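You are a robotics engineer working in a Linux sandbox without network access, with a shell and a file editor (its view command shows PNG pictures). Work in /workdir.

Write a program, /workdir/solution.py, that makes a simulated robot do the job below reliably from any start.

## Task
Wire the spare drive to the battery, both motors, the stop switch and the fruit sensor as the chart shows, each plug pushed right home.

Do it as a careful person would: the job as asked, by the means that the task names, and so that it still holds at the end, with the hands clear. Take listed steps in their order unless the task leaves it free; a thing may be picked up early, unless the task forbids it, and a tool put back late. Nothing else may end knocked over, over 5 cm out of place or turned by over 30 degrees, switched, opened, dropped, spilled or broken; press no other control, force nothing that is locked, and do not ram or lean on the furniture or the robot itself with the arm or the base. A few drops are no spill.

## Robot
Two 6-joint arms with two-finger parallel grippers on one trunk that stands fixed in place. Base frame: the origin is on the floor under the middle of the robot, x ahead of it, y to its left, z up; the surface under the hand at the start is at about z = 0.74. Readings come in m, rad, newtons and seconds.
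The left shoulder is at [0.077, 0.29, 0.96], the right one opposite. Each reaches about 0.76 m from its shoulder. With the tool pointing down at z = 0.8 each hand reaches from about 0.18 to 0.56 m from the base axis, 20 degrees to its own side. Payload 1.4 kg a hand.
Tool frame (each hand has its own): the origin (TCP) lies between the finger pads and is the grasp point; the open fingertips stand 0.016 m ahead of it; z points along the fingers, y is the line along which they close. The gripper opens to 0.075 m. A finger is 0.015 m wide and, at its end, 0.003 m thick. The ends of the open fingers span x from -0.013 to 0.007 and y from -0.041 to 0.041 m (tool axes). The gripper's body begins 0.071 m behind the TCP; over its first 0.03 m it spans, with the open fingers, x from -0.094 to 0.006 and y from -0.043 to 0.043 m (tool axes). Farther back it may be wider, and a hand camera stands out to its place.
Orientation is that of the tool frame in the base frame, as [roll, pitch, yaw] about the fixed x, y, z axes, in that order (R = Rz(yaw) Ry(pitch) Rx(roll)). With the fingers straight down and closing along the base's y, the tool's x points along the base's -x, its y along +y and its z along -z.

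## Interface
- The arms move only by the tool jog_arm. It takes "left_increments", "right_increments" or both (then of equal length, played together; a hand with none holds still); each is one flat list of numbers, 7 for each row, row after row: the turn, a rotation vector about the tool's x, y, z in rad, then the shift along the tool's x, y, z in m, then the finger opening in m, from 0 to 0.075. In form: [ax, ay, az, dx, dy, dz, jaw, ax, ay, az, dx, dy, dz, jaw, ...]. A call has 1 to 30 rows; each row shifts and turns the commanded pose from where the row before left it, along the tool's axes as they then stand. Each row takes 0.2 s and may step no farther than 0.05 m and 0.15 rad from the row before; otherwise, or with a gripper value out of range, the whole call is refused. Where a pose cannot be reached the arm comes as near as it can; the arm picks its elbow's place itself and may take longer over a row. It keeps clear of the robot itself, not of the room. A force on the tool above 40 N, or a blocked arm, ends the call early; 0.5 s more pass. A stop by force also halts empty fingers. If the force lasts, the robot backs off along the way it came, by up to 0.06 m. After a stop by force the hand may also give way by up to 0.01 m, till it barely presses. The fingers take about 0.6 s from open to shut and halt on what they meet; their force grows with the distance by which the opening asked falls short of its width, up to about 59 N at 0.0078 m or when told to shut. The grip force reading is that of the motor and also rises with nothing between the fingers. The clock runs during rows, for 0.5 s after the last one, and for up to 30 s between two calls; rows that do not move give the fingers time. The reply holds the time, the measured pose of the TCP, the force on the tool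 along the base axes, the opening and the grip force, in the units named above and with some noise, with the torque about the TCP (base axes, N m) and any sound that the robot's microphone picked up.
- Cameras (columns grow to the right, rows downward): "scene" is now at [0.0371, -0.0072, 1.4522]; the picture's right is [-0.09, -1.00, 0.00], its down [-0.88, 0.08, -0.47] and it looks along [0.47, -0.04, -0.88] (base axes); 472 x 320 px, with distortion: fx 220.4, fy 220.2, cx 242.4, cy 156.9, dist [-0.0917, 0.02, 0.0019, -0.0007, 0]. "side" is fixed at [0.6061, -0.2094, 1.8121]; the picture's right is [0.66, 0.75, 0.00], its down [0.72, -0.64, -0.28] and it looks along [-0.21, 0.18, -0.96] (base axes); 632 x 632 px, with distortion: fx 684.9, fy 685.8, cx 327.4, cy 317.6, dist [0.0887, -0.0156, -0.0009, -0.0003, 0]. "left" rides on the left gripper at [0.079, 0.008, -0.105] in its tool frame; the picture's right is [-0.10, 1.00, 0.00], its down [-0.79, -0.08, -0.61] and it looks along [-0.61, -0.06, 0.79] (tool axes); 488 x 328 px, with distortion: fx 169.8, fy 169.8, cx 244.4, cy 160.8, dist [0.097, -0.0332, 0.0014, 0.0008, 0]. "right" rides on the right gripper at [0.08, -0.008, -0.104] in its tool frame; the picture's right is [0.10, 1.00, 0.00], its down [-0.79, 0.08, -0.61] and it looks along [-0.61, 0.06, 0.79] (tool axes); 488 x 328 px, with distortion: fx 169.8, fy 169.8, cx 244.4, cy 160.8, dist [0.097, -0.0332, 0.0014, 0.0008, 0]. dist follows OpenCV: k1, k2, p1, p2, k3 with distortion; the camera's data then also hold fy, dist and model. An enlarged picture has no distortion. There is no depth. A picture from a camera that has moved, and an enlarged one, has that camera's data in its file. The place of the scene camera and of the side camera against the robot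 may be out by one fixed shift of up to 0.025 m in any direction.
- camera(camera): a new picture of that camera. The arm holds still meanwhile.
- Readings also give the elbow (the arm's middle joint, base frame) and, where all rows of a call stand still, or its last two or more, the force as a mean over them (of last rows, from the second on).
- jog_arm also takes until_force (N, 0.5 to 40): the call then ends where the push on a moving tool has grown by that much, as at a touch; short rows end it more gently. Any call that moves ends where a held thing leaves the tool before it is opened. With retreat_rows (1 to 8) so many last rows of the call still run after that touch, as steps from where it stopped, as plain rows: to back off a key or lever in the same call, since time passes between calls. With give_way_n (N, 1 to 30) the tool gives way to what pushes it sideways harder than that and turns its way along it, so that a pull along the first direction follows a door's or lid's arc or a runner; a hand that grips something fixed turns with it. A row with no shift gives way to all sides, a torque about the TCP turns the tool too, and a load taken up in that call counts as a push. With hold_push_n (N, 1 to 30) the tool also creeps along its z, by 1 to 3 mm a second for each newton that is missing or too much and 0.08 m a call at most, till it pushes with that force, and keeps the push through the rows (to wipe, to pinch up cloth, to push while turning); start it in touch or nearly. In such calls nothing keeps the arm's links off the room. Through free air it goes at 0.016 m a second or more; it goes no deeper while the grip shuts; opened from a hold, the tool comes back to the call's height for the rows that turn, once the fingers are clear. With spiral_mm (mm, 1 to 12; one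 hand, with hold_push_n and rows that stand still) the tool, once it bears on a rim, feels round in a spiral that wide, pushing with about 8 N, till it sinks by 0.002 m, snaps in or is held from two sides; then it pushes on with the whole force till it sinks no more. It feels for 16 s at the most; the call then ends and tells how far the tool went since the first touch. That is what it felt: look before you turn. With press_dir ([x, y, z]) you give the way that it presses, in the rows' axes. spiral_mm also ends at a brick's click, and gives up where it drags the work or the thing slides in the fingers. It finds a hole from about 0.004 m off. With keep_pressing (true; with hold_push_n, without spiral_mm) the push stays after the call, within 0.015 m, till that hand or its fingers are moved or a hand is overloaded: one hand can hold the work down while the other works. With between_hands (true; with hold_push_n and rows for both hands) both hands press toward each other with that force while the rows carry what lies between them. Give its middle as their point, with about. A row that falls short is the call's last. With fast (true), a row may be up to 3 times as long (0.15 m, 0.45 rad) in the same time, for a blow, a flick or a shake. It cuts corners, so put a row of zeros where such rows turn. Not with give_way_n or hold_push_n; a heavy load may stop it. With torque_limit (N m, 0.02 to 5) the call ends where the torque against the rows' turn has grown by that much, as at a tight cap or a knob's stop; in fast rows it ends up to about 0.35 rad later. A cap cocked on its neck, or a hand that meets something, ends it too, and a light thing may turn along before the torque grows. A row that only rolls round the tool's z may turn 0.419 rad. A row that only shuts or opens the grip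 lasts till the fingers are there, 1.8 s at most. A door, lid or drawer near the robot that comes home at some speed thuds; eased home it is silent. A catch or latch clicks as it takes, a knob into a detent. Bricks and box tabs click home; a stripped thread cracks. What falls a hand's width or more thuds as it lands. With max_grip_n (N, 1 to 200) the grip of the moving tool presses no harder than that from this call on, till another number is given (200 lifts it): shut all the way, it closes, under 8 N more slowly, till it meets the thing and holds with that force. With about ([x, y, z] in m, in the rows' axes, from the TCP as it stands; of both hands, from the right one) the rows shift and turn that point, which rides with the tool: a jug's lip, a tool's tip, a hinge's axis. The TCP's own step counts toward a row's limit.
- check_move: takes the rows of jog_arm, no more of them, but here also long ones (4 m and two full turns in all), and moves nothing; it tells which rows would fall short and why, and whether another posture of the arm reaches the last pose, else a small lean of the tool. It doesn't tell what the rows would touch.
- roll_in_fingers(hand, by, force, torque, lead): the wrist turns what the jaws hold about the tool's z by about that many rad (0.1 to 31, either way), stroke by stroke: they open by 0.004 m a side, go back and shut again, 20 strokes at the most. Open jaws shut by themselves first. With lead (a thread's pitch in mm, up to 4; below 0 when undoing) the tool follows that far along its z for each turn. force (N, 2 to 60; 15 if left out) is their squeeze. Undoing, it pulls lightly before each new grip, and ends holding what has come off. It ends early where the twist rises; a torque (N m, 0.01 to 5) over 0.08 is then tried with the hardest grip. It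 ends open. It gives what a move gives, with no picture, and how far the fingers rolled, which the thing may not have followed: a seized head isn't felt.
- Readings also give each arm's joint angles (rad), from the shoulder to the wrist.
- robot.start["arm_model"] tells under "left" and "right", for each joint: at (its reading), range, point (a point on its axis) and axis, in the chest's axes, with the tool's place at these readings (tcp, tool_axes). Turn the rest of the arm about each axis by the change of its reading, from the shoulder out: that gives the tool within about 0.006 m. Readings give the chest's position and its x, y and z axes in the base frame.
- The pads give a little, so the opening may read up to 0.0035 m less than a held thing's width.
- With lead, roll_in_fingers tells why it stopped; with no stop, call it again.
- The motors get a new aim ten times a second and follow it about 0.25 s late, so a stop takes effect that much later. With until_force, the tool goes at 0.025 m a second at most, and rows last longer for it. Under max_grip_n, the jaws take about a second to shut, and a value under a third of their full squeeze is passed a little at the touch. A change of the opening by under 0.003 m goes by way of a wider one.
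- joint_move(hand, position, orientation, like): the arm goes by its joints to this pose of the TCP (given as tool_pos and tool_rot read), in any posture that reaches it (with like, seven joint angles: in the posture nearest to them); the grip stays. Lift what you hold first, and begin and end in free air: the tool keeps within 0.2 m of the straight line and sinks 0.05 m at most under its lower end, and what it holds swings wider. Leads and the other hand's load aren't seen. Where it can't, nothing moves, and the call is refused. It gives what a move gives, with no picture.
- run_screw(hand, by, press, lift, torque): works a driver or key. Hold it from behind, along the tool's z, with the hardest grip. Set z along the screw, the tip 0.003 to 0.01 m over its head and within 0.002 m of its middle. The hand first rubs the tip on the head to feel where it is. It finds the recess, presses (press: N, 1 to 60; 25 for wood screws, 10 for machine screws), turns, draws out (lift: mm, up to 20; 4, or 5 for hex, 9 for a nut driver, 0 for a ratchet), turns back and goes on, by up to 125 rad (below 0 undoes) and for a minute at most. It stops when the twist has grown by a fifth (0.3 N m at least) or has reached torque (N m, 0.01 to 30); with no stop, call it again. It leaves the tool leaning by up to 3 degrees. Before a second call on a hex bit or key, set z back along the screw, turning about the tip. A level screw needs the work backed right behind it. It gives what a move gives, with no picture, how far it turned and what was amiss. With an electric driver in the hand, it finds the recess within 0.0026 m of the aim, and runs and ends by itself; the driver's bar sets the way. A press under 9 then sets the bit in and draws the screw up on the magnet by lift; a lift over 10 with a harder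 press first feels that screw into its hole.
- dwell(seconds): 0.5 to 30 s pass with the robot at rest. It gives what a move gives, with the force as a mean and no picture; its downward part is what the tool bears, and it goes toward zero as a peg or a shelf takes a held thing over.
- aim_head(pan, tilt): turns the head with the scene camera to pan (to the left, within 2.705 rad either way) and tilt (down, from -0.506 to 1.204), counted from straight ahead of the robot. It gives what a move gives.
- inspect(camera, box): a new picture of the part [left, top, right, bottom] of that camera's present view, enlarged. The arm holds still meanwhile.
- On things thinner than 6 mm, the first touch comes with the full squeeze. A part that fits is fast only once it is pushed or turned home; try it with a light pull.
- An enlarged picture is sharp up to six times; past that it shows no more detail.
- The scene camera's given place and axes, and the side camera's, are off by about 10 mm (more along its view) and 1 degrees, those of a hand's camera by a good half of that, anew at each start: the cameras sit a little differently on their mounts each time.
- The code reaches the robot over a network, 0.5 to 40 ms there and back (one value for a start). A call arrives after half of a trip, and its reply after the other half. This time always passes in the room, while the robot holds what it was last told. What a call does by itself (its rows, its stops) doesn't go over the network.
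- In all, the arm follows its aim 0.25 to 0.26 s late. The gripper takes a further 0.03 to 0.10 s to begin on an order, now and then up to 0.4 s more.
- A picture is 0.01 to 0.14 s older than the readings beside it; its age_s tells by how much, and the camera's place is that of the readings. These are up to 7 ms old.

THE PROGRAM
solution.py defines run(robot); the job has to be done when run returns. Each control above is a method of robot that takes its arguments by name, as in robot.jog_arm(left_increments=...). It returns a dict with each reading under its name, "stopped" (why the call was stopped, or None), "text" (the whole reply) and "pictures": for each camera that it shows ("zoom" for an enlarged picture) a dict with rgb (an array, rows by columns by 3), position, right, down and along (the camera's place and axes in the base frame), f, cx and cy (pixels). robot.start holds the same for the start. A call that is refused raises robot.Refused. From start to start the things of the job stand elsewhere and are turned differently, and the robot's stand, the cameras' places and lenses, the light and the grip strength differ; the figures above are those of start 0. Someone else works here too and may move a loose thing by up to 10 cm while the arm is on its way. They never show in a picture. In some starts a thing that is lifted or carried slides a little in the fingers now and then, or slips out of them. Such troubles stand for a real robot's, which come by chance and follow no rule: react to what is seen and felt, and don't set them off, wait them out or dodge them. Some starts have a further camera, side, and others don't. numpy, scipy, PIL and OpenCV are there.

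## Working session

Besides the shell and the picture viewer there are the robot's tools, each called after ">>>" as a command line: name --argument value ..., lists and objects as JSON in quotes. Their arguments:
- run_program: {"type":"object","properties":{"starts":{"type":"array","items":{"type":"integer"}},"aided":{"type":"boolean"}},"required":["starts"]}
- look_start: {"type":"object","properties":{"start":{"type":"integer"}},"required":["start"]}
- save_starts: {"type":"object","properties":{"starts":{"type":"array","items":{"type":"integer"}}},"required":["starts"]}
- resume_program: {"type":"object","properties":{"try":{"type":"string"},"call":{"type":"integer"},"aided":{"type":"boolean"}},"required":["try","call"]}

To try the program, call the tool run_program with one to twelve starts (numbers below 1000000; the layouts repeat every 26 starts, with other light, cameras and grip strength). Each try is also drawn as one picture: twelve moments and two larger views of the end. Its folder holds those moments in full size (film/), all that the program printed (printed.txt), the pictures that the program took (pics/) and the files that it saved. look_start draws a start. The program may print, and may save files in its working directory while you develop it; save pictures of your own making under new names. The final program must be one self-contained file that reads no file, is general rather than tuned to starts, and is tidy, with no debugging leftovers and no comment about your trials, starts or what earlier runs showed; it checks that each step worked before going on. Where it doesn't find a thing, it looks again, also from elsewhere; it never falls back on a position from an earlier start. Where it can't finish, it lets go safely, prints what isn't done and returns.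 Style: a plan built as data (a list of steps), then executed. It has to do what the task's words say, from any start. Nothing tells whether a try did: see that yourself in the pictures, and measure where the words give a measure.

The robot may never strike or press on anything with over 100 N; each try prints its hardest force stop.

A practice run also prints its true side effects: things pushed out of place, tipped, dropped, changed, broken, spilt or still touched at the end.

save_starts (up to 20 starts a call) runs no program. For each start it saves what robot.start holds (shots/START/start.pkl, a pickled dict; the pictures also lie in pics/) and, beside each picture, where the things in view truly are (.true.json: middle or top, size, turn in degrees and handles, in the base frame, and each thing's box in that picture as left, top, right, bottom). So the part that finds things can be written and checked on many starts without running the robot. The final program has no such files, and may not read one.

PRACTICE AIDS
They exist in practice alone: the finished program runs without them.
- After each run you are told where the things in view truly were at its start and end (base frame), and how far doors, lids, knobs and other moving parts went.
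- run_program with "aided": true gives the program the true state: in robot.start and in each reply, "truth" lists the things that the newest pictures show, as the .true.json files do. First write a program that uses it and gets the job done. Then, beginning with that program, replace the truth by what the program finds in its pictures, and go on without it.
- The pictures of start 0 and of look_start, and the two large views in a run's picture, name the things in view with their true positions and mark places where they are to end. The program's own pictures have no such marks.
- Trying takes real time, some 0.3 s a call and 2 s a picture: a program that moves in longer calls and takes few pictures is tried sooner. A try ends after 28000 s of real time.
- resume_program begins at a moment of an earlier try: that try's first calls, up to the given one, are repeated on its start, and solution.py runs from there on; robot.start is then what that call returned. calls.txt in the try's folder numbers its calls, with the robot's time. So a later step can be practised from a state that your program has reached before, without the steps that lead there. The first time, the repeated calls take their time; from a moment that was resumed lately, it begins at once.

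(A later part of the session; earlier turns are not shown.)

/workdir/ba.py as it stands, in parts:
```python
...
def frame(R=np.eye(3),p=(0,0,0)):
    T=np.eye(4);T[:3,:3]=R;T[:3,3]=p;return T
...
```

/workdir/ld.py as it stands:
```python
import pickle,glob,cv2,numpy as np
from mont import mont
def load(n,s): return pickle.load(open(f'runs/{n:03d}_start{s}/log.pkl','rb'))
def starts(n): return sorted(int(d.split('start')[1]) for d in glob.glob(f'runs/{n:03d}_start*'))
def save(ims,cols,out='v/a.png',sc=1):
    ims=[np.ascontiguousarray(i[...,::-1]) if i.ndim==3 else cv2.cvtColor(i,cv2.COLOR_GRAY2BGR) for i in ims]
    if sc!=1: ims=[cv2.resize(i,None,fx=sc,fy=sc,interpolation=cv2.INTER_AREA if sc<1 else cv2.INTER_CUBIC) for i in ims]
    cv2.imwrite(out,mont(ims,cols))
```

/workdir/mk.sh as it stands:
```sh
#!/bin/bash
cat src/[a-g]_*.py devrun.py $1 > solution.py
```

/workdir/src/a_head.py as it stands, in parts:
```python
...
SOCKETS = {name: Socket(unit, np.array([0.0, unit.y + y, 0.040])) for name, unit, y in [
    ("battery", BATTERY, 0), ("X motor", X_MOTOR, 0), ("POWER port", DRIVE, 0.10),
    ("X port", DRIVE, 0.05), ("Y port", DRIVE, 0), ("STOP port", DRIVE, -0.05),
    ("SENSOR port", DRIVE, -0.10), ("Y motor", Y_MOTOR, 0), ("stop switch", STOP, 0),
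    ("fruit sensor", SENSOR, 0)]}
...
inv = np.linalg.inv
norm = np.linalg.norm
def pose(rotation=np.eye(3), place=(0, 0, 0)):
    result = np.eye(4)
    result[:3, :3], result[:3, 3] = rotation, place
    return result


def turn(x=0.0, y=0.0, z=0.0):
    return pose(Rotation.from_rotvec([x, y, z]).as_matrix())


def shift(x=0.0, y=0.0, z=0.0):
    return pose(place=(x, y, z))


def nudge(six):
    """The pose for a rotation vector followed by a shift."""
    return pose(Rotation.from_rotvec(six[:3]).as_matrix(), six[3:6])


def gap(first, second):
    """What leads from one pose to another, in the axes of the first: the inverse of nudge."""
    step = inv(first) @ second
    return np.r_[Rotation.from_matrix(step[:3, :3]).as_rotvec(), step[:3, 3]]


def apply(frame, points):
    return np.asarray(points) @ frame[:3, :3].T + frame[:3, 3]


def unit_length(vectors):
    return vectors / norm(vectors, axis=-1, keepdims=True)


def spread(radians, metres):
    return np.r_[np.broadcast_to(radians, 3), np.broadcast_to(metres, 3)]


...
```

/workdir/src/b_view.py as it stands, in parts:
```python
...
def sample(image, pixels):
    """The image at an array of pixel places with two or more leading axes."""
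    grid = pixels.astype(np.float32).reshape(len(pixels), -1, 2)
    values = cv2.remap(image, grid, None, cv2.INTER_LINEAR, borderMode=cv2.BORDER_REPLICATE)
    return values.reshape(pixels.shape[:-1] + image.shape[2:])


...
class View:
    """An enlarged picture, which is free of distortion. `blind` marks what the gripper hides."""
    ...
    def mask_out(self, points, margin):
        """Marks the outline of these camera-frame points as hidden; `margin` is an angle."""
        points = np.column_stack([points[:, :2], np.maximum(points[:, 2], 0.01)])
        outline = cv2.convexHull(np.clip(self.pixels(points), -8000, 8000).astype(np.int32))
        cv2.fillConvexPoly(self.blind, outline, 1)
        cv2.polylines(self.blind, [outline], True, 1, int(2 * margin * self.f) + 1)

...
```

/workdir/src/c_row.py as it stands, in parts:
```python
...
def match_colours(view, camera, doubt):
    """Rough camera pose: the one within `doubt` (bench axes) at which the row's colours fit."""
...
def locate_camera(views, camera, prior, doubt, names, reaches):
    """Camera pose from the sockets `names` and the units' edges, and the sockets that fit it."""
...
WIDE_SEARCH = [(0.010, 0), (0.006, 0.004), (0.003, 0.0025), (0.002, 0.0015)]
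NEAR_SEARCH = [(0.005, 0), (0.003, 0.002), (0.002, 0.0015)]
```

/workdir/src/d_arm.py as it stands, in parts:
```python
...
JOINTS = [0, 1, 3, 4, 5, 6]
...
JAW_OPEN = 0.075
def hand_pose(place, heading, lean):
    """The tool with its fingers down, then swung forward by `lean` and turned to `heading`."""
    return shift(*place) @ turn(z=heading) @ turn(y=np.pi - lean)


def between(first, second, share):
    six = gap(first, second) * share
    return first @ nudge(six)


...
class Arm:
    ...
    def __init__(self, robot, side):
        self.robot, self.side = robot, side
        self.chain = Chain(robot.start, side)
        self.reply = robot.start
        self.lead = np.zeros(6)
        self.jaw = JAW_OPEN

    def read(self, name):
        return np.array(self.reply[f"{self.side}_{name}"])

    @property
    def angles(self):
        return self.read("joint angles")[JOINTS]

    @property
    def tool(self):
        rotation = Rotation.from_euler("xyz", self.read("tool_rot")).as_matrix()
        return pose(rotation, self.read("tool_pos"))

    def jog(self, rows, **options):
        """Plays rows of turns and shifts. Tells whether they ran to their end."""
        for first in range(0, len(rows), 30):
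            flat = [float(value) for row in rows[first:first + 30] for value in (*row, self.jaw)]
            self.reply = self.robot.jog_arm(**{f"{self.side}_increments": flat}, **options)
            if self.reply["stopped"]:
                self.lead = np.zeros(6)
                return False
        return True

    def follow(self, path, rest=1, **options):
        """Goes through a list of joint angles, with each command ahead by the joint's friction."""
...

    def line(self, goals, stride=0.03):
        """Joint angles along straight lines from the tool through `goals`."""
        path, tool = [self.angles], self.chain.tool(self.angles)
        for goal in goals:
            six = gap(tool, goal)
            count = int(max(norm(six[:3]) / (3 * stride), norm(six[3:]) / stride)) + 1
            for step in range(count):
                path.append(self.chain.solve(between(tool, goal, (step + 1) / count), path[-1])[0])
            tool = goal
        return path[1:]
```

View /workdir/v/a.png

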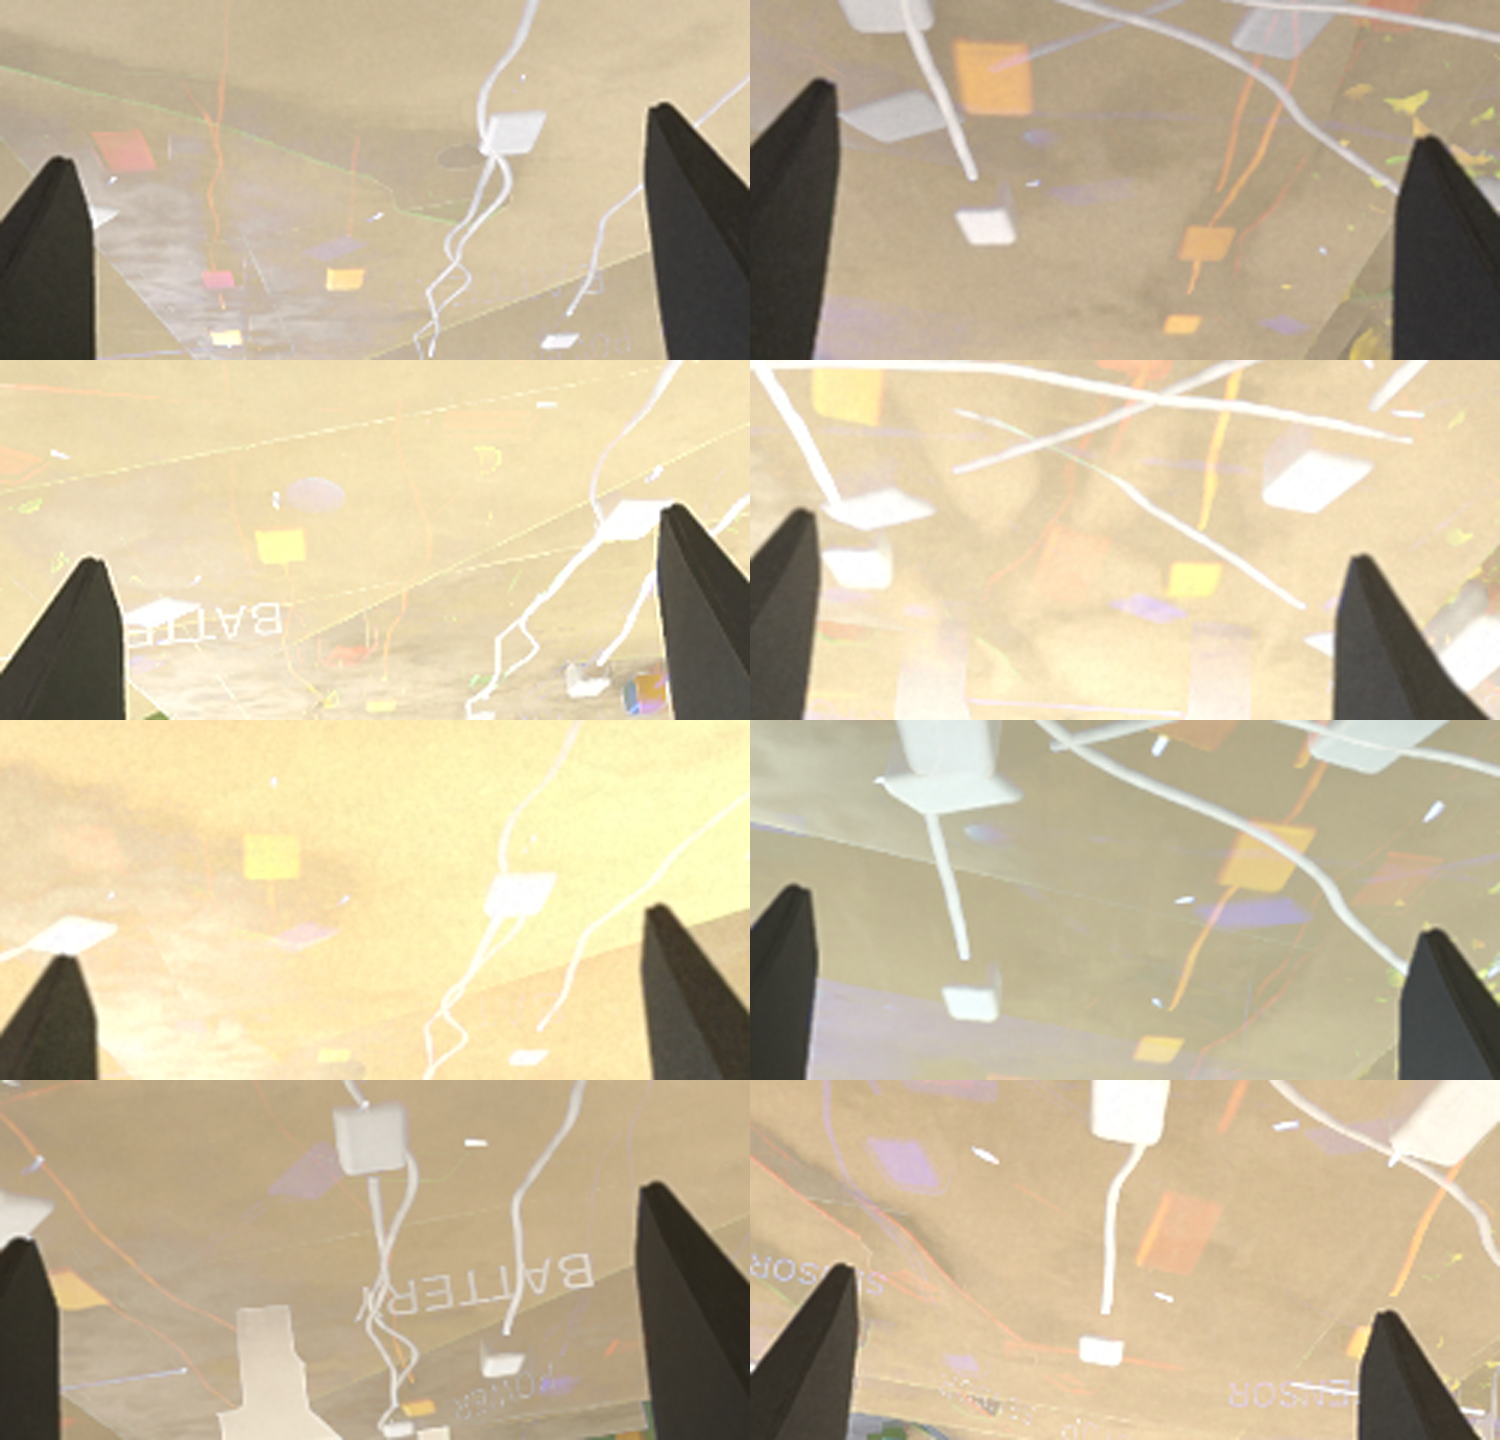

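```bash
cd /workdir && python3 - <<'E'
import re
s=open('src/d_arm.py').read()
s=s.replace('''        self.reply = robot.start
        self.lead = np.zeros(6)
        self.jaw = JAW_OPEN

    def read(self, name):
        return np.array(self.reply[f"{self.side}_{name}"])

    @property
    def angles(self):
        return self.read("joint angles")[JOINTS]

    @property
    def tool(self):
        rotation = Rotation.from_euler("xyz", self.read("tool_rot")).as_matrix()
        return pose(rotation, self.read("tool_pos"))
''','''        self.lead = np.zeros(6)
        self.jaw = JAW_OPEN
        self.take_in(robot.start)

    def read(self, name):
        return np.array(self.reply[f"{self.side}_{name}"])

    def take_in(self, reply):
        self.reply = reply
        rotation = Rotation.from_euler("xyz", self.read("tool_rot")).as_matrix()
        self.told_tool = pose(rotation, self.read("tool_pos"))
        self.angles = self.chain.solve(self.told_tool, self.read("joint angles")[JOINTS])[0]
''')
s=s.replace('''self.reply = self.robot.jog_arm(**{f"{self.side}_increments": flat}, **options)''','''self.take_in(self.robot.jog_arm(**{f"{self.side}_increments": flat}, **options))''')
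s=s[:s.index('    def line(self')].rstrip()+'\n'
open('src/d_arm.py','w').write(s)
s=open('src/b_view.py').read()
s+='''

class Camera:
    def __init__(self, robot, name):
        self.robot, self.name = robot, name
        picture = robot.start["pictures"][name]
        self.size = np.array(picture["rgb"].shape[1::-1])
        self.lens = np.array([[picture["f"], 0, picture["cx"]],
                              [0, picture.get("fy", picture["f"]), picture["cy"]], [0, 0, 1]])
        self.distortion = np.array(picture.get("dist", np.zeros(5)), float)

    def look(self, points=None):
        """A picture enlarged on these points of the camera's frame, or of the whole view."""
        low, high = np.zeros(2), self.size
        if points is not None:
            flat = np.clip(points[:, :2] / np.maximum(points[:, 2:], 1e-3), -1.5, 1.5)
            pixels = cv2.projectPoints(np.c_[flat, np.ones(len(flat))], np.zeros(3), np.zeros(3),
                                       self.lens, self.distortion)[0][:, 0]
            size = self.size * np.clip((np.ptp(pixels, axis=0) / self.size).max(), 1 / 6, 1)
            middle = (pixels.min(axis=0) + pixels.max(axis=0)) / 2
            low = np.clip(middle - size / 2, 0, self.size - size)
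            high = np.minimum(low + size, self.size)
        reply = self.robot.inspect(camera=self.name, box=[float(v) for v in (*low, *high)])
        return View(reply["pictures"]["zoom"])
'''
open('src/b_view.py','w').write(s)
s=open('src/a_head.py').read()
s=s.replace('''def unit_length''','''def corners(middle, half_size):
    return middle + np.array(list(product((-1, 1), repeat=3))) * half_size


def unit_length''')
open('src/a_head.py','w').write(s)
E
cat > src/e_hand.py <<'E'

# ---------------------------------------------------------------- a hand that sees where it is

FINGERTIP = np.array([0.007, 0.0015, 0.016])  # its corner next to the camera; y is from the pad
FINGER_OUTLINE = np.array([(0.007, 0, 0.016), (-0.005, 0, 0.016), (0.007, 0.003, 0.016),
                           (0.008, 0.008, -0.01), (0.008, 0, -0.07), (-0.07, 0, -0.06),
                           (0.008, 0.032, -0.065), (-0.07, 0.032, -0.065)])
GRIPPER_BODY = corners(np.array([-0.041, 0, -0.09]), [0.049, 0.07, 0.03])

# What is unknown of a hand: its joints' zeros, the camera's mount, the bench's yaw and place.
MODEL_DOUBT = np.r_[[0.04] * 6, spread(0.006, [0.005, 0.005, 0.008]), 0.015, 0.02, 0.02, 0.004]


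def on_fingers(points, width):
    """Points of one finger, with y counted from its pad, on both fingers in the tool's frame."""
    return [(points + [0, width / 2, 0]) * [1, side, 1] for side in (1, -1)]


def find_fingertips(views, mount):
    """The rays to the open fingertips, from pictures of them against various backgrounds."""
    brightest = np.max([view.rgb.mean(axis=2) for view in views], axis=0)
    steps, rays = np.arange(-0.018, 0.018, 0.0001), []
    for tip in apply(inv(mount), on_fingers(FINGERTIP, JAW_OPEN)):
        across = mount[1, :3]
        inward = unit_length(np.cross(tip, across))
        points = tip + steps[:, None, None] * inward + steps[None, :, None] * across
        patch = sample(brightest, views[0].pixels(points))
        level = (np.percentile(patch, 2) + np.percentile(patch[:len(steps) // 2], 50)) / 2
        count, labels = cv2.connectedComponents((patch < level).astype(np.uint8))
        finger = labels == np.argmax(np.bincount(labels[-1], minlength=count + 1)[1:]) + 1
        top = np.argmax(finger.sum(axis=1) > 10)
        widths = finger[top:top + 60].sum(axis=1)
        if top < 10 or len(widths) < 60 or not 40 < widths[-1] < 130:
            return None
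        found = points[top, np.nonzero(finger[top:top + 10])[1]].mean(axis=0)
        rays.append(found[:2] / found[2])
    return np.array(rays)


class Hand(Arm):
    """An arm in the bench frame. Its model is refined whenever its camera sights the row."""

    def __init__(self, robot, side):
        super().__init__(robot, side)
        self.camera = Camera(robot, side)
        self.told_mount = inv(self.told_tool) @ View(robot.start["pictures"][side]).told_pose
        self.rough_bench = np.eye(4)
        self.errors = np.zeros(len(MODEL_DOUBT))
        self.fixes = []
        self.fingertips = None

    def model(self, errors):
        """The joints' offsets, the camera in the tool's frame and the bench in the base frame."""
        bench = self.rough_bench @ turn(z=errors[12]) @ shift(*errors[13:])
        return errors[:6], self.told_mount @ nudge(errors[6:12]), bench

    @property
    def mount(self):
        return self.model(self.errors)[1]

    @property
    def tool(self):
        offsets, _, bench = self.model(self.errors)
        return inv(bench) @ self.chain.tool(self.angles + offsets)

    def solve(self, goal, angles, **options):
        offsets, _, bench = self.model(self.errors)
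        angles, miss = self.chain.solve(bench @ goal, angles + offsets, **options)
        return angles - offsets, miss

    def refine_model(self):
        def residuals(errors):
            offsets, mount, bench = self.model(errors)
            parts = [errors / MODEL_DOUBT]
            parts += [gap(bench @ camera, self.chain.tool(angles + offsets) @ mount)
                      / spread(0.004, 0.001) for angles, camera in self.fixes]
            if self.fingertips is not None:
                tips = apply(inv(mount), on_fingers(FINGERTIP, JAW_OPEN))
                parts.append((tips[:, :2] / tips[:, 2:] - self.fingertips).ravel() / 0.001)
            return np.concatenate(parts)

        self.errors = least_squares(residuals, self.errors, x_scale=MODEL_DOUBT, loss="soft_l1",
                                    f_scale=2, max_nfev=15).x

    def look(self, points=None):
        """A picture enlarged on these points of the bench, with the gripper masked."""
        view = self.camera.look(None if points is None else
                                apply(inv(self.tool @ self.mount), points))
        for part in on_fingers(FINGER_OUTLINE, self.read("grip_width")) + [GRIPPER_BODY]:
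            view.mask_out(apply(inv(self.mount), part), 0.02)
        return view

    def sight_row(self):
        """The tool's pose as seen from the row, or None."""
        guess = self.tool @ self.mount
        ahead = np.array([0, self.tool[1, 3], 0.035])
        views = [self.look(), self.look(corners(ahead, [0, 0.08, 0.04]))]
        doubt = spread(0.04, [0.015, 0.02, 0.01]) / (1 + min(len(self.fixes), 2))
        for search in (False, True)[len(self.fixes) < 2:]:
            camera = match_colours(views[0], guess, doubt) if search else guess
            camera, sockets = locate_camera(views, camera, guess, doubt, SOCKETS, WIDE_SEARCH)
            if len(sockets) >= 3:
                self.fixes.append((self.angles, camera))
                self.refine_model()
                return camera @ inv(self.mount)
        return None

    def line(self, goals, stride=0.03):
        """Joint angles along straight lines from the tool through `goals`."""
        path, tool = [self.angles], self.tool
        for goal in goals:
            six = gap(tool, goal)
            count = int(max(norm(six[:3]) / (3 * stride), norm(six[3:]) / stride)) + 1
            for step in range(count):
                path.append(self.solve(between(tool, goal, (step + 1) / count), path[-1])[0])
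            tool = goal
        return path[1:]

    def move(self, *goals, **options):
        return self.follow(self.line(goals), **options)

    def settle(self, goal, within=0.0007):
        """Homes in on a pose; the last steps spare the two heavy joints, which move in jerks."""
        for free in [np.ones(6)] * 2 + [np.array([1, 0, 0, 1, 1, 1])] * 3:
            error = gap(self.tool, goal)
            if norm(error[3:]) < within and norm(error[:3]) < 0.025:
                break
            self.follow([self.solve(goal, self.angles, free=free, turn_weight=0.05)[0]], rest=2)
E
cat > devrun.py <<'E'
import pickle,time
np.set_printoptions(precision=4, suppress=True, linewidth=170)
LOG=[]
def dump(): pickle.dump(LOG,open('log.pkl','wb'))
def state(r): return {k:v for k,v in r.items() if k not in('pictures','arm_model')}
rad=np.radians
def keep(h,v,name,**kw):
    LOG.append(dict(name=name,side=h.side,rgb=v.rgb.astype(np.uint8),f=v.f,centre=v.centre,blind=v.blind,told=v.told_pose,tool=h.tool,mount=h.mount,state=state(h.reply),**kw));return v
def setup(robot,sides=('left','right')):
    H={s:Hand(robot,s) for s in('left','right')}
    for s,g in(('left',1),('right',-1)):
        H[s].move(hand_pose((.15,g*.55,1.0),g*rad(20),0))
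    robot.aim_head(pan=0,tilt=1.05)
    cam=Camera(robot,'scene');w=cam.look()
    T0=shift(-.53,0,-.74)@w.told_pose
    T=match_colours(w,T0,np.array([.005,.005,.02,.04,.07,.01]))
    vs=[cam.look(apply(inv(T),corners(np.array([0,y,.04]),[0,.16,.04]))) for y in(.26,0,-.28)]
    T,n=locate_camera(vs,T,T0,spread(.03,1),SOCKETS,WIDE_SEARCH)
    B=w.told_pose@inv(T);B=shift(*B[:2,3],.74)
    for s,g in(('left',1),('right',-1)):
        h=H[s];h.rough_bench=B
        if s not in sides: continue
        tips=[];ok=[]
        for x,y,z,hd,l in[(-.07,.25,.125,0,38),(-.07,.05,.125,0,38),(-.12,.3,.1,30,38),(-.08,.2,.14,0,10),(-.15,.2,.1,-45,38),(-.12,0,.1,-80,38),(-.1,.1,.12,-20,15),(-.18,.3,.11,0,38)]:
            h.move(hand_pose((x,g*y-B[1,3],z),g*rad(hd),rad(l)),rest=3)
            ok.append(h.sight_row() is not None)
            tips.append(h.camera.look(apply(inv(h.told_mount),corners(FINGERTIP*[1,0,1],[.02,.06,.005]))))
        e0=h.errors.copy()
        h.fingertips=find_fingertips(tips,h.told_mount);h.refine_model()
        print(s,np.array(ok,int),np.degrees(h.errors[:9]).round(1),(e0[9:12]*1e3).round(1),(h.errors[9:12]*1e3).round(1),h.errors[12:])
        if len(sides)>1: h.move(inv(B)@hand_pose((.15,g*.55,1.0),g*rad(20),0))
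    return H,cam,T
E
cat > exp7.py <<'E'
def run(robot):
    H,cam,T=setup(robot,('left',))
    h=H['left'];B=h.model(h.errors)[2]
    P=inv(B)@shift(.293,.357,.748)@turn(z=np.arctan2(.42,.02))
    G=inv(hand_pose((-.004,0,.0115),0,rad(38)))  # plug in tool
    def see(name,P):
        keep(h,h.look(),name,P=P);keep(h,h.look(apply(P,corners(np.zeros(3),[.04,.025,.015]))),name+'z',P=P)
    h.jaw=.04
    h.move(shift(z=.08)@P@inv(G),rest=3);see('hover',P)
    g=shift(z=.03)@P@inv(G);h.move(g);h.settle(g);see('near',P)
    g=P@inv(G);h.move(g);h.settle(g);see('at',P);print('at',gap(g,h.tool),h.read('ft_force'))
    h.jaw=0;h.jog([np.zeros(6)]*3);print(h.read('grip_width'),h.read('grip_force'),h.read('ft_force'));see('shut',P)
    h.move(shift(z=.1)@P@inv(G),rest=3);see('lifted',h.tool@G);print(h.read('grip_width'),h.read('grip_force'),h.reply['stopped'])
    S=shift(*SOCKETS['battery'].place)
    for name,d,z in(('far',.09,.07),('mid',.06,0),('close',.035,0)):
        g=S@shift(-d,0,z)@inv(G);h.move(g);h.settle(g);t=h.sight_row();print(name,None if t is None else gap(g,t));see(name,h.tool@G)
    keep(h,cam.look(apply(inv(T),corners(np.array([-.1,.2,0]),[.1,.25,.05]))),'scene')
    pickle.dump({k:getattr(h,k) for k in('errors','rough_bench','fixes','fingertips','lead','told_mount')},open('hand.pkl','wb'))
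    dump()
E
./mk.sh exp7.py
```

```text
(no output)
```

>>> run_program --starts '[0]'

```text
start 0: the program ran to its end; ended at 84 s after 95 calls; force stops 0; side effects: red lead a is still touched; picture: runs/010_start0/film.png
truly, at the start (base frame, m): red lead middle [0.282, 0.125, 0.743]; red plug middle [0.293, 0.357, 0.748], turned 135.0 degrees; red plug middle [0.271, -0.108, 0.748], turned 51.0 degrees; blue lead middle [0.432, -0.202, 0.743]; blue plug middle [0.451, 0.03, 0.748], turned 39.0 degrees; blue plug middle [0.414, -0.434, 0.748], turned 119.0 degrees; yellow lead middle [0.285, -0.085, 0.743]; yellow plug middle [0.304, 0.147, 0.748], turned 105.0 degrees; yellow plug middle [0.266, -0.317, 0.748], turned 143.0 degrees; white lead middle [0.363, -0.215, 0.743]; white plug middle [0.366, 0.018, 0.748], turned 82.0 degrees; white plug middle [0.36, -0.448, 0.748], turned 51.0 degrees; green lead middle [0.422, 0.232, 0.743]; green plug middle [0.439, 0.465, 0.748], turned 60.0 degrees; green plug middle [0.404, 0.0, 0.748], turned 64.0 degrees
truly, at the end (base frame, m): red lead middle [0.315, 0.178, 0.75]; red plug middle [0.452, 0.322, 0.778], turned -47.0 degrees; red plug middle [0.271, -0.044, 0.748], turned 169.0 degrees; blue lead middle [0.432, -0.202, 0.743]; blue plug middle [0.451, 0.03, 0.748], turned 39.0 degrees; blue plug middle [0.414, -0.434, 0.748], turned 119.0 degrees; yellow lead middle [0.285, -0.085, 0.743]; yellow plug middle [0.304, 0.147, 0.748], turned 92.0 degrees; yellow plug middle [0.266, -0.317, 0.748], turned 120.0 degrees; white lead middle [0.363, -0.215, 0.743]; white plug middle [0.366, 0.018, 0.748], turned 82.0 degrees; white plug middle [0.36, -0.448, 0.748], turned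 51.0 degrees; green lead middle [0.422, 0.232, 0.743]; green plug middle [0.439, 0.465, 0.748], turned 60.0 degrees; green plug middle [0.404, 0.0, 0.748], turned 64.0 degrees
left [1 1 1 1 1 1 1 1] [-0.6 -0.3  0.9  0.8 -1.2 -1.7  0.4  0.6  0.2] [1.2 5.5 3.1] [1.6 3.9 5. ] [ 0.0011  0.0067 -0.0167 -0.0038]
at [ 0.0023 -0.0095 -0.0068 -0.0009  0.0008  0.0011] [ 1.9 -0.4 -2.7]
0.0152 58.5 [ 2.5 -0.7  0.9]
0.015 58.5 None
far [ 0.006  -0.0056  0.0085 -0.0012 -0.0006 -0.0012]
mid [ 0.0082 -0.0132  0.0054 -0.0007 -0.0004  0.0022]
close [-0.0006 -0.0111 -0.003  -0.0005  0.0016  0.0008]
```

```bash
cd /workdir && cat > q.py <<'E'
from dev import *
L=load(10,0)
save([e['rgb'] for e in L if e['name'].endswith('z')]+[e['rgb'] for e in L if e['name'] in('lifted','far','close','scene')],4)
E
python3 q.py; tail -3 runs/010_start0/calls.txt
```

```text
93 84.2 s inspect
94 84.2 s inspect
95 84.2 s inspect
```

View /workdir/v/a.png

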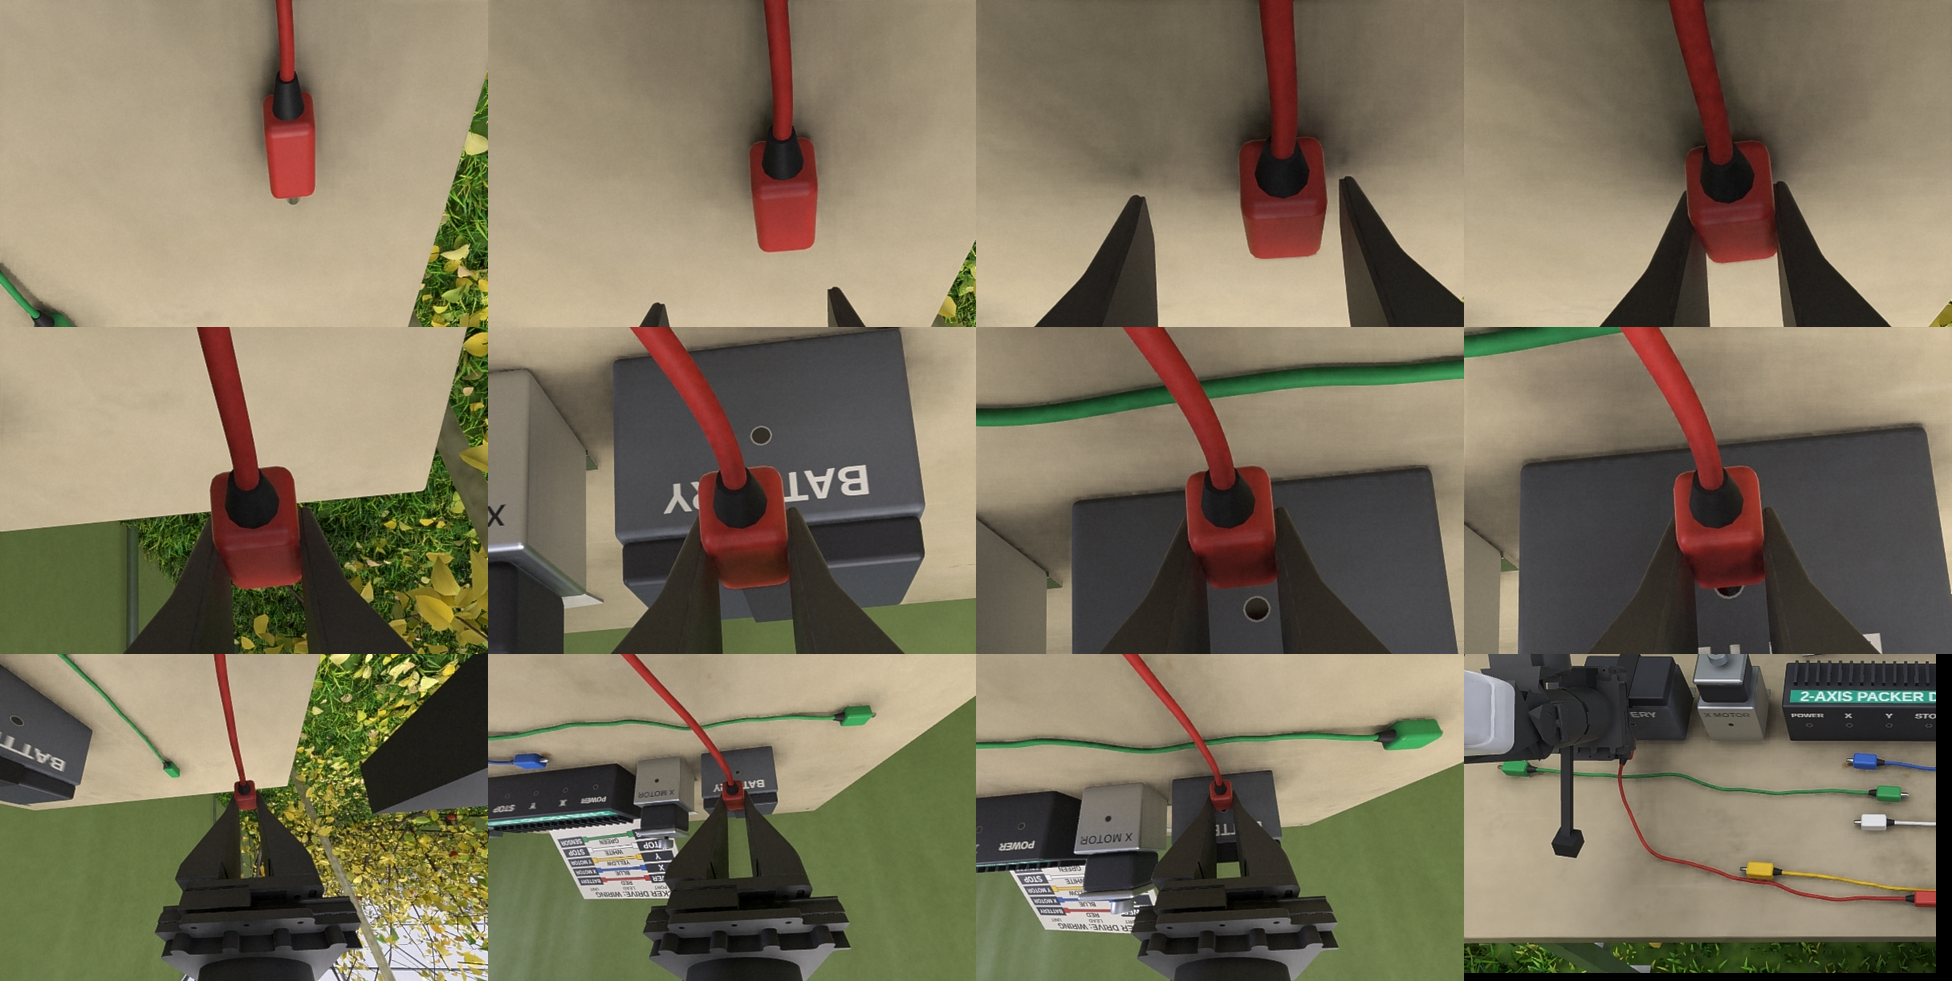

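```bash
cd /workdir && cat >> devrun.py <<'E'
def restore(robot,run,side):
    d=pickle.loads(HANDPK)
    st=pickle.loads(STARTPK)
    class R: pass
    r=R();r.start=st
    h=Hand(r,side);h.robot=robot;h.camera.robot=robot
    for k,v in d.items(): setattr(h,k,v)
    h.take_in(robot.jog_arm(**{side+'_increments':[0,0,0,0,0,0,0]}));h.jaw=0
    return h
def brief(h,name):
    extra=[l for l in h.reply['text'].split('\n') if not l.startswith(('left_','right_','chest','head','time_s','right joints','left joints'))]
    print(name,(h.tool@G)[:3,3],h.read('ft_force'),h.read('moment'),h.read('grip_width'),h.reply['stopped'],h.reply['time_s'],extra)
G=inv(hand_pose((-.004,0,.0115),0,rad(38)))
E
cat > emb.py <<'E'
import pickle,sys,numpy as np
st=pickle.load(open(f'shots/{sys.argv[2]}/start.pkl','rb'))
for p in st['pictures'].values(): p['rgb']=np.zeros(p['rgb'].shape,np.uint8)
import zlib
open('solution.py','a').write('\nimport zlib\nHANDPK=%r\nSTARTPK=zlib.decompress(%r)\n'%(open(sys.argv[1],'rb').read(),zlib.compress(pickle.dumps(st))))
E
cat > exp8.py <<'E'
def run(robot):
    h=restore(robot,10,'left');brief(h,'start')
    def see(name):
        keep(h,h.look(apply(h.tool@G,corners(np.zeros(3),[.04,.025,.015]))),name)
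    d=G[:3,0]
    for i in range(14):
        ok=h.jog([np.r_[0,0,0,d*.002],np.zeros(6),np.zeros(6)]);brief(h,i)
        if i%3==0: see(i)
        if not ok: break
    see('end')
    for i in range(6):
        h.jog([np.r_[0,0,0,-d*.004],np.zeros(6),np.zeros(6)]);brief(h,'back')
    see('back')
    dump()
E
./mk.sh exp8.py; python3 emb.py runs/010_start0/hand.pkl 0
```

```text
(no output)
```

>>> resume_program --try "runs/010_start0" --call 95

```text
start 0: the program ran to its end; ended at 107 s after 28 calls; force stops 0; side effects: red lead a is still touched; picture: runs/011_start0/film.png
truly, at the start (base frame, m): red lead middle [0.282, 0.125, 0.743]; red plug middle [0.293, 0.357, 0.748], turned 135.0 degrees; red plug middle [0.271, -0.108, 0.748], turned 51.0 degrees; blue lead middle [0.432, -0.202, 0.743]; blue plug middle [0.451, 0.03, 0.748], turned 39.0 degrees; blue plug middle [0.414, -0.434, 0.748], turned 119.0 degrees; yellow lead middle [0.285, -0.085, 0.743]; yellow plug middle [0.304, 0.147, 0.748], turned 105.0 degrees; yellow plug middle [0.266, -0.317, 0.748], turned 143.0 degrees; white lead middle [0.363, -0.215, 0.743]; white plug middle [0.366, 0.018, 0.748], turned 82.0 degrees; white plug middle [0.36, -0.448, 0.748], turned 51.0 degrees; green lead middle [0.422, 0.232, 0.743]; green plug middle [0.439, 0.465, 0.748], turned 60.0 degrees; green plug middle [0.404, 0.0, 0.748], turned 64.0 degrees
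truly, at the end (base frame, m): red lead middle [0.312, 0.178, 0.749]; red plug middle [0.447, 0.321, 0.772], turned -155.0 degrees; red plug middle [0.271, -0.044, 0.748], turned 177.0 degrees; blue lead middle [0.432, -0.202, 0.743]; blue plug middle [0.451, 0.03, 0.748], turned 39.0 degrees; blue plug middle [0.414, -0.434, 0.748], turned 119.0 degrees; yellow lead middle [0.285, -0.085, 0.743]; yellow plug middle [0.304, 0.147, 0.748], turned 23.0 degrees; yellow plug middle [0.266, -0.317, 0.748], turned 120.0 degrees; white lead middle [0.363, -0.215, 0.743]; white plug middle [0.366, 0.018, 0.748], turned 82.0 degrees; white plug middle [0.36, -0.448, 0.748], turned 51.0 degrees; green lead middle [0.422, 0.232, 0.743]; green plug middle [0.439, 0.465, 0.748], turned 60.0 degrees; green plug middle [0.404, 0.0, 0.748], turned 64.0 degrees
start [-0.0345  0.3214  0.0396] [ 1.2  0.3 -1. ] [ 0.01 -0.02 -0.03] 0.015 None 85.0 []
0 [-0.0346  0.3216  0.0395] [ 0.9  0.4 -0.2] [-0.01 -0.02  0.  ] 0.015 None 86.1 []
1 [-0.0345  0.3217  0.0395] [-1.3 -0.1  0.4] [-0.04 -0.05 -0.02] 0.015 None 87.2 []
2 [-0.0357  0.3214  0.0388] [-2.2 -0.1 -0.4] [ 0.03 -0.08  0.  ] 0.015 None 88.3 []
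3 [-0.0324  0.3217  0.0408] [-2.7 -0.4 -0.5] [ 0.   -0.03 -0.03] 0.015 None 89.5 []
4 [-0.0294  0.3219  0.0429] [-2.9 -0.8  0.3] [-0.01 -0.06 -0.03] 0.015 None 90.6 []
5 [-0.0271  0.3218  0.0437] [-2.6  0.4  1.4] [ 0.   -0.06  0.01] 0.015 None 91.7 []
6 [-0.026   0.3222  0.0437] [-3.1  0.9  1.5] [-0.01 -0.04 -0.02] 0.015 None 92.8 []
7 [-0.0261  0.3223  0.0422] [-3.5  0.9  1. ] [ 0.03 -0.05 -0.03] 0.015 None 94.0 []
8 [-0.0256  0.3219  0.0417] [-3.6 -0.7  1. ] [-0.02 -0.05 -0.04] 0.015 None 95.1 []
9 [-0.0253  0.3217  0.0407] [-3.4 -0.1  1.1] [ 0.01 -0.04 -0.01] 0.015 None 96.2 []
10 [-0.0252  0.3215  0.0403] [-5.6  0.   2.5] [ 0.05 -0.08 -0.03] 0.015 None 97.3 []
11 [-0.0252  0.3219  0.0398] [-4.8  0.4  2.6] [ 0.01 -0.09 -0.04] 0.015 None 98.5 []
12 [-0.0255  0.3216  0.0386] [-5.8 -0.1  2.2] [ 0.   -0.06  0.  ] 0.015 None 99.6 []
13 [-0.0254  0.3215  0.0363] [-5.5 -0.6  2.4] [-0.05 -0.04 -0.05] 0.015 None 100.7 []
back [-0.0254  0.3216  0.0365] [-3.1 -0.7  0.6] [0.01 0.   0.  ] 0.015 None 101.9 []
back [-0.0255  0.3218  0.0366] [ 0.7 -0.4  0.4] [-0.02  0.08  0.  ] 0.015 None 103.0 []
back [-0.0256  0.322   0.0358] [ 2.1  0.5 -0.7] [ 0.02  0.04 -0.03] 0.015 None 104.1 []
back [-0.0314  0.3216  0.033 ] [ 3.2 -1.  -1.3] [-0.01  0.05  0.01] 0.015 None 105.2 []
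back [-0.0356  0.3212  0.0333] [ 2.8  0.8 -1.2] [ 0.    0.06 -0.01] 0.015 None 106.3 []
back [-0.0387  0.3213  0.0336] [ 2.6 -0.2 -1.8] [-0.03  0.05  0.02] 0.015 None 107.5 []
```

```bash
cd /workdir && cat > q.py <<'E'
from dev import *
import sys
L=load(int(sys.argv[1]),int(sys.argv[2]))
print([e['name'] for e in L])
save([e['rgb'] for e in L],4)
E
cp q.py show.py; python3 show.py 11 0
```

```text
[0, 3, 6, 9, 12, 'end', 'back']
```

View /workdir/v/a.png

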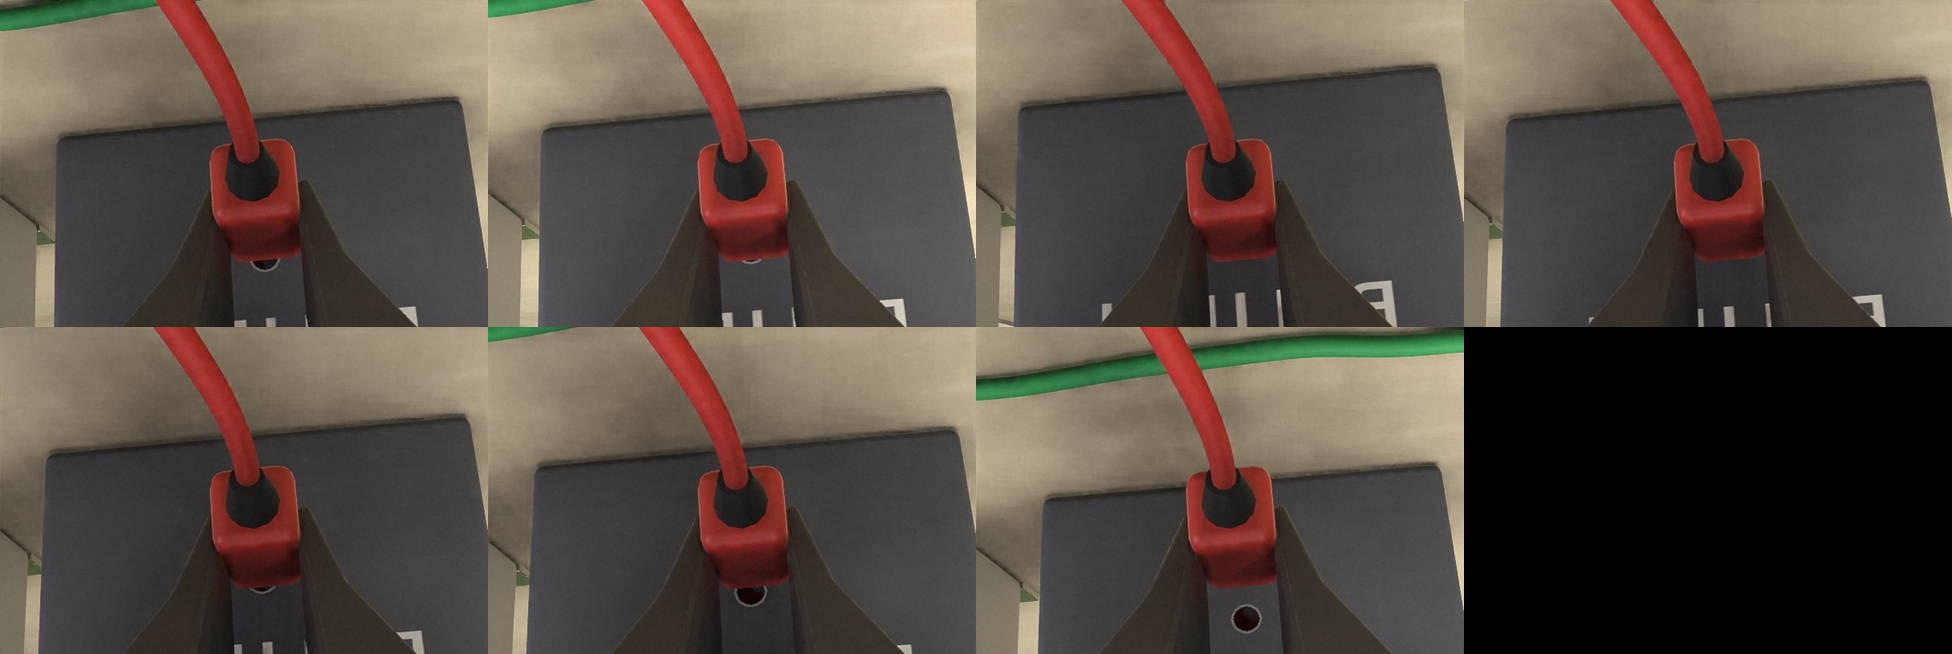

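```bash
cd /workdir && cat > exp8.py <<'E'
def run(robot):
    h=restore(robot,10,'left');brief(h,'start')
    def see(name):
        keep(h,h.look(apply(h.tool@G,corners(np.zeros(3),[.04,.025,.015]))),name)
    d=G[:3,0]
    S=shift(*SOCKETS['battery'].place)
    g=S@shift(-.028,0.001,0)@inv(G);h.move(g);h.settle(g);brief(h,'ready');see(0)
    h.jog([np.zeros(6)]*5,hold_push_n=15,spiral_mm=4,press_dir=[float(x) for x in d]);brief(h,'spiral');see(1)
    h.jog([np.zeros(6)]*5);brief(h,'rest');see(2)
    for i in range(8):
        h.jog([np.r_[0,0,0,-d*.005],np.zeros(6),np.zeros(6)]);brief(h,'back')
    see('back')
    dump()
E
./mk.sh exp8.py; python3 emb.py runs/010_start0/hand.pkl 0
```

```text
(no output)
```

>>> resume_program --try "runs/010_start0" --call 95

```text
start 0: the program ran to its end; ended at 110 s after 19 calls; force stops 0; side effects: red lead a is still touched; picture: runs/012_start0/film.png
truly, at the start (base frame, m): red lead middle [0.282, 0.125, 0.743]; red plug middle [0.293, 0.357, 0.748], turned 135.0 degrees; red plug middle [0.271, -0.108, 0.748], turned 51.0 degrees; blue lead middle [0.432, -0.202, 0.743]; blue plug middle [0.451, 0.03, 0.748], turned 39.0 degrees; blue plug middle [0.414, -0.434, 0.748], turned 119.0 degrees; yellow lead middle [0.285, -0.085, 0.743]; yellow plug middle [0.304, 0.147, 0.748], turned 105.0 degrees; yellow plug middle [0.266, -0.317, 0.748], turned 143.0 degrees; white lead middle [0.363, -0.215, 0.743]; white plug middle [0.366, 0.018, 0.748], turned 82.0 degrees; white plug middle [0.36, -0.448, 0.748], turned 51.0 degrees; green lead middle [0.422, 0.232, 0.743]; green plug middle [0.439, 0.465, 0.748], turned 60.0 degrees; green plug middle [0.404, 0.0, 0.748], turned 64.0 degrees
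truly, at the end (base frame, m): red lead middle [0.3, 0.179, 0.753]; red plug middle [0.426, 0.318, 0.78], turned -167.0 degrees; red plug middle [0.271, -0.044, 0.748], turned -176.0 degrees; blue lead middle [0.432, -0.202, 0.743]; blue plug middle [0.451, 0.03, 0.748], turned 39.0 degrees; blue plug middle [0.414, -0.434, 0.748], turned 119.0 degrees; yellow lead middle [0.285, -0.085, 0.743]; yellow plug middle [0.304, 0.147, 0.748], turned 1.0 degrees; yellow plug middle [0.266, -0.317, 0.748], turned 120.0 degrees; white lead middle [0.363, -0.215, 0.743]; white plug middle [0.366, 0.018, 0.748], turned 82.0 degrees; white plug middle [0.36, -0.448, 0.748], turned 51.0 degrees; green lead middle [0.422, 0.232, 0.743]; green plug middle [0.439, 0.465, 0.748], turned 60.0 degrees; green plug middle [0.404, 0.0, 0.748], turned 64.0 degrees
start [-0.0345  0.3214  0.0396] [ 1.2  0.3 -1. ] [ 0.01 -0.02 -0.03] 0.015 None 85.0 []
ready [-0.0274  0.3213  0.0401] [-0.7  0.3 -1.4] [-0.02  0.06 -0.03] 0.015 None 89.2 []
spiral [-0.0207  0.3191  0.0441] [-2.  -0.7  3.7] [-0.01 -0.05  0.  ] 0.015 stopped in row 5 (left hand): it sank and bears again, or is held from two sides; the commanded pose is now the measured one 99.5 ['the left tool went since the first touch: [0.0034, 0.0001, 0.0026]', 'stopped in row 5 (left hand): it sank and bears again, or is held from two sides; the commanded pose is now the measured one']
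rest [-0.021   0.319   0.0441] [-1.9 -0.3  3.1] [ 0.02 -0.14 -0.01] 0.015 None 101.1 []
back [-0.021   0.3191  0.0442] [1.7 1.2 2.9] [-0.01 -0.02  0.  ] 0.015 None 102.2 []
back [-0.0215  0.3193  0.0442] [ 4.4  0.1 -0.4] [ 0.02 -0.02 -0.03] 0.015 None 103.4 []
back [-0.0218  0.3189  0.0441] [ 5.8 -0.3 -2.6] [-0.04 -0.01  0.  ] 0.015 None 104.5 []
back [-0.0218  0.3189  0.0435] [ 7.8  1.5 -4.5] [0.01 0.04 0.01] 0.015 None 105.6 []
back [-0.0404  0.318   0.0417] [ 2.9 -0.5 -1.6] [ 0.01 -0.03 -0.01] 0.015 None 106.7 []
back [-0.0466  0.3181  0.0418] [ 3.3  0.6 -1.5] [ 0.01 -0.05 -0.02] 0.015 None 107.8 []
back [-0.0539  0.3177  0.0414] [ 3.2  0.5 -1.6] [ 0.03 -0.02  0.03] 0.015 None 109.0 []
back [-0.0606  0.317   0.0415] [ 3.6  0.4 -1.2] [-0.03  0.02 -0.01] 0.015 None 110.1 []
```

```bash
cd /workdir && cat > exp8.py <<'E'
def run(robot):
    h=restore(robot,10,'left');brief(h,'start')
    def see(name):
        keep(h,h.look(apply(h.tool@G,corners(np.zeros(3),[.04,.025,.015]))),name)
        c=h.tool@h.mount
        vs=[h.look(),h.look(corners(np.array([0,.32,.035]),[0,.08,.04]))]
        c,n=locate_camera(vs,c,c,spread(.02,.005),SOCKETS,NEAR_SEARCH);t=c@inv(h.mount)@G
        print('   seen',len(n),t[:3,3],np.degrees(gap(np.eye(4),t)[:3]).round(1))
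    d=G[:3,0];pd=[float(x) for x in d]
    S=shift(*SOCKETS['battery'].place)
    g=S@shift(-.028,0.001,0)@inv(G);h.move(g);h.settle(g);brief(h,'ready');see(0)
    h.jog([np.zeros(6)]*5,hold_push_n=15,spiral_mm=4,press_dir=pd);brief(h,'spiral');see(1)
    for f in (6,12,20):
        h.jog([np.zeros(6)]*15,hold_push_n=f,press_dir=pd,keep_pressing=True);brief(h,f);see(f)
    h.jaw=.03;h.jog([np.zeros(6)]*3);brief(h,'open');see('open')
    h.move(shift(-.03,0,.04)@h.tool);see('away')
    dump()
E
./mk.sh exp8.py; python3 emb.py runs/010_start0/hand.pkl 0
```

```text
(no output)
```

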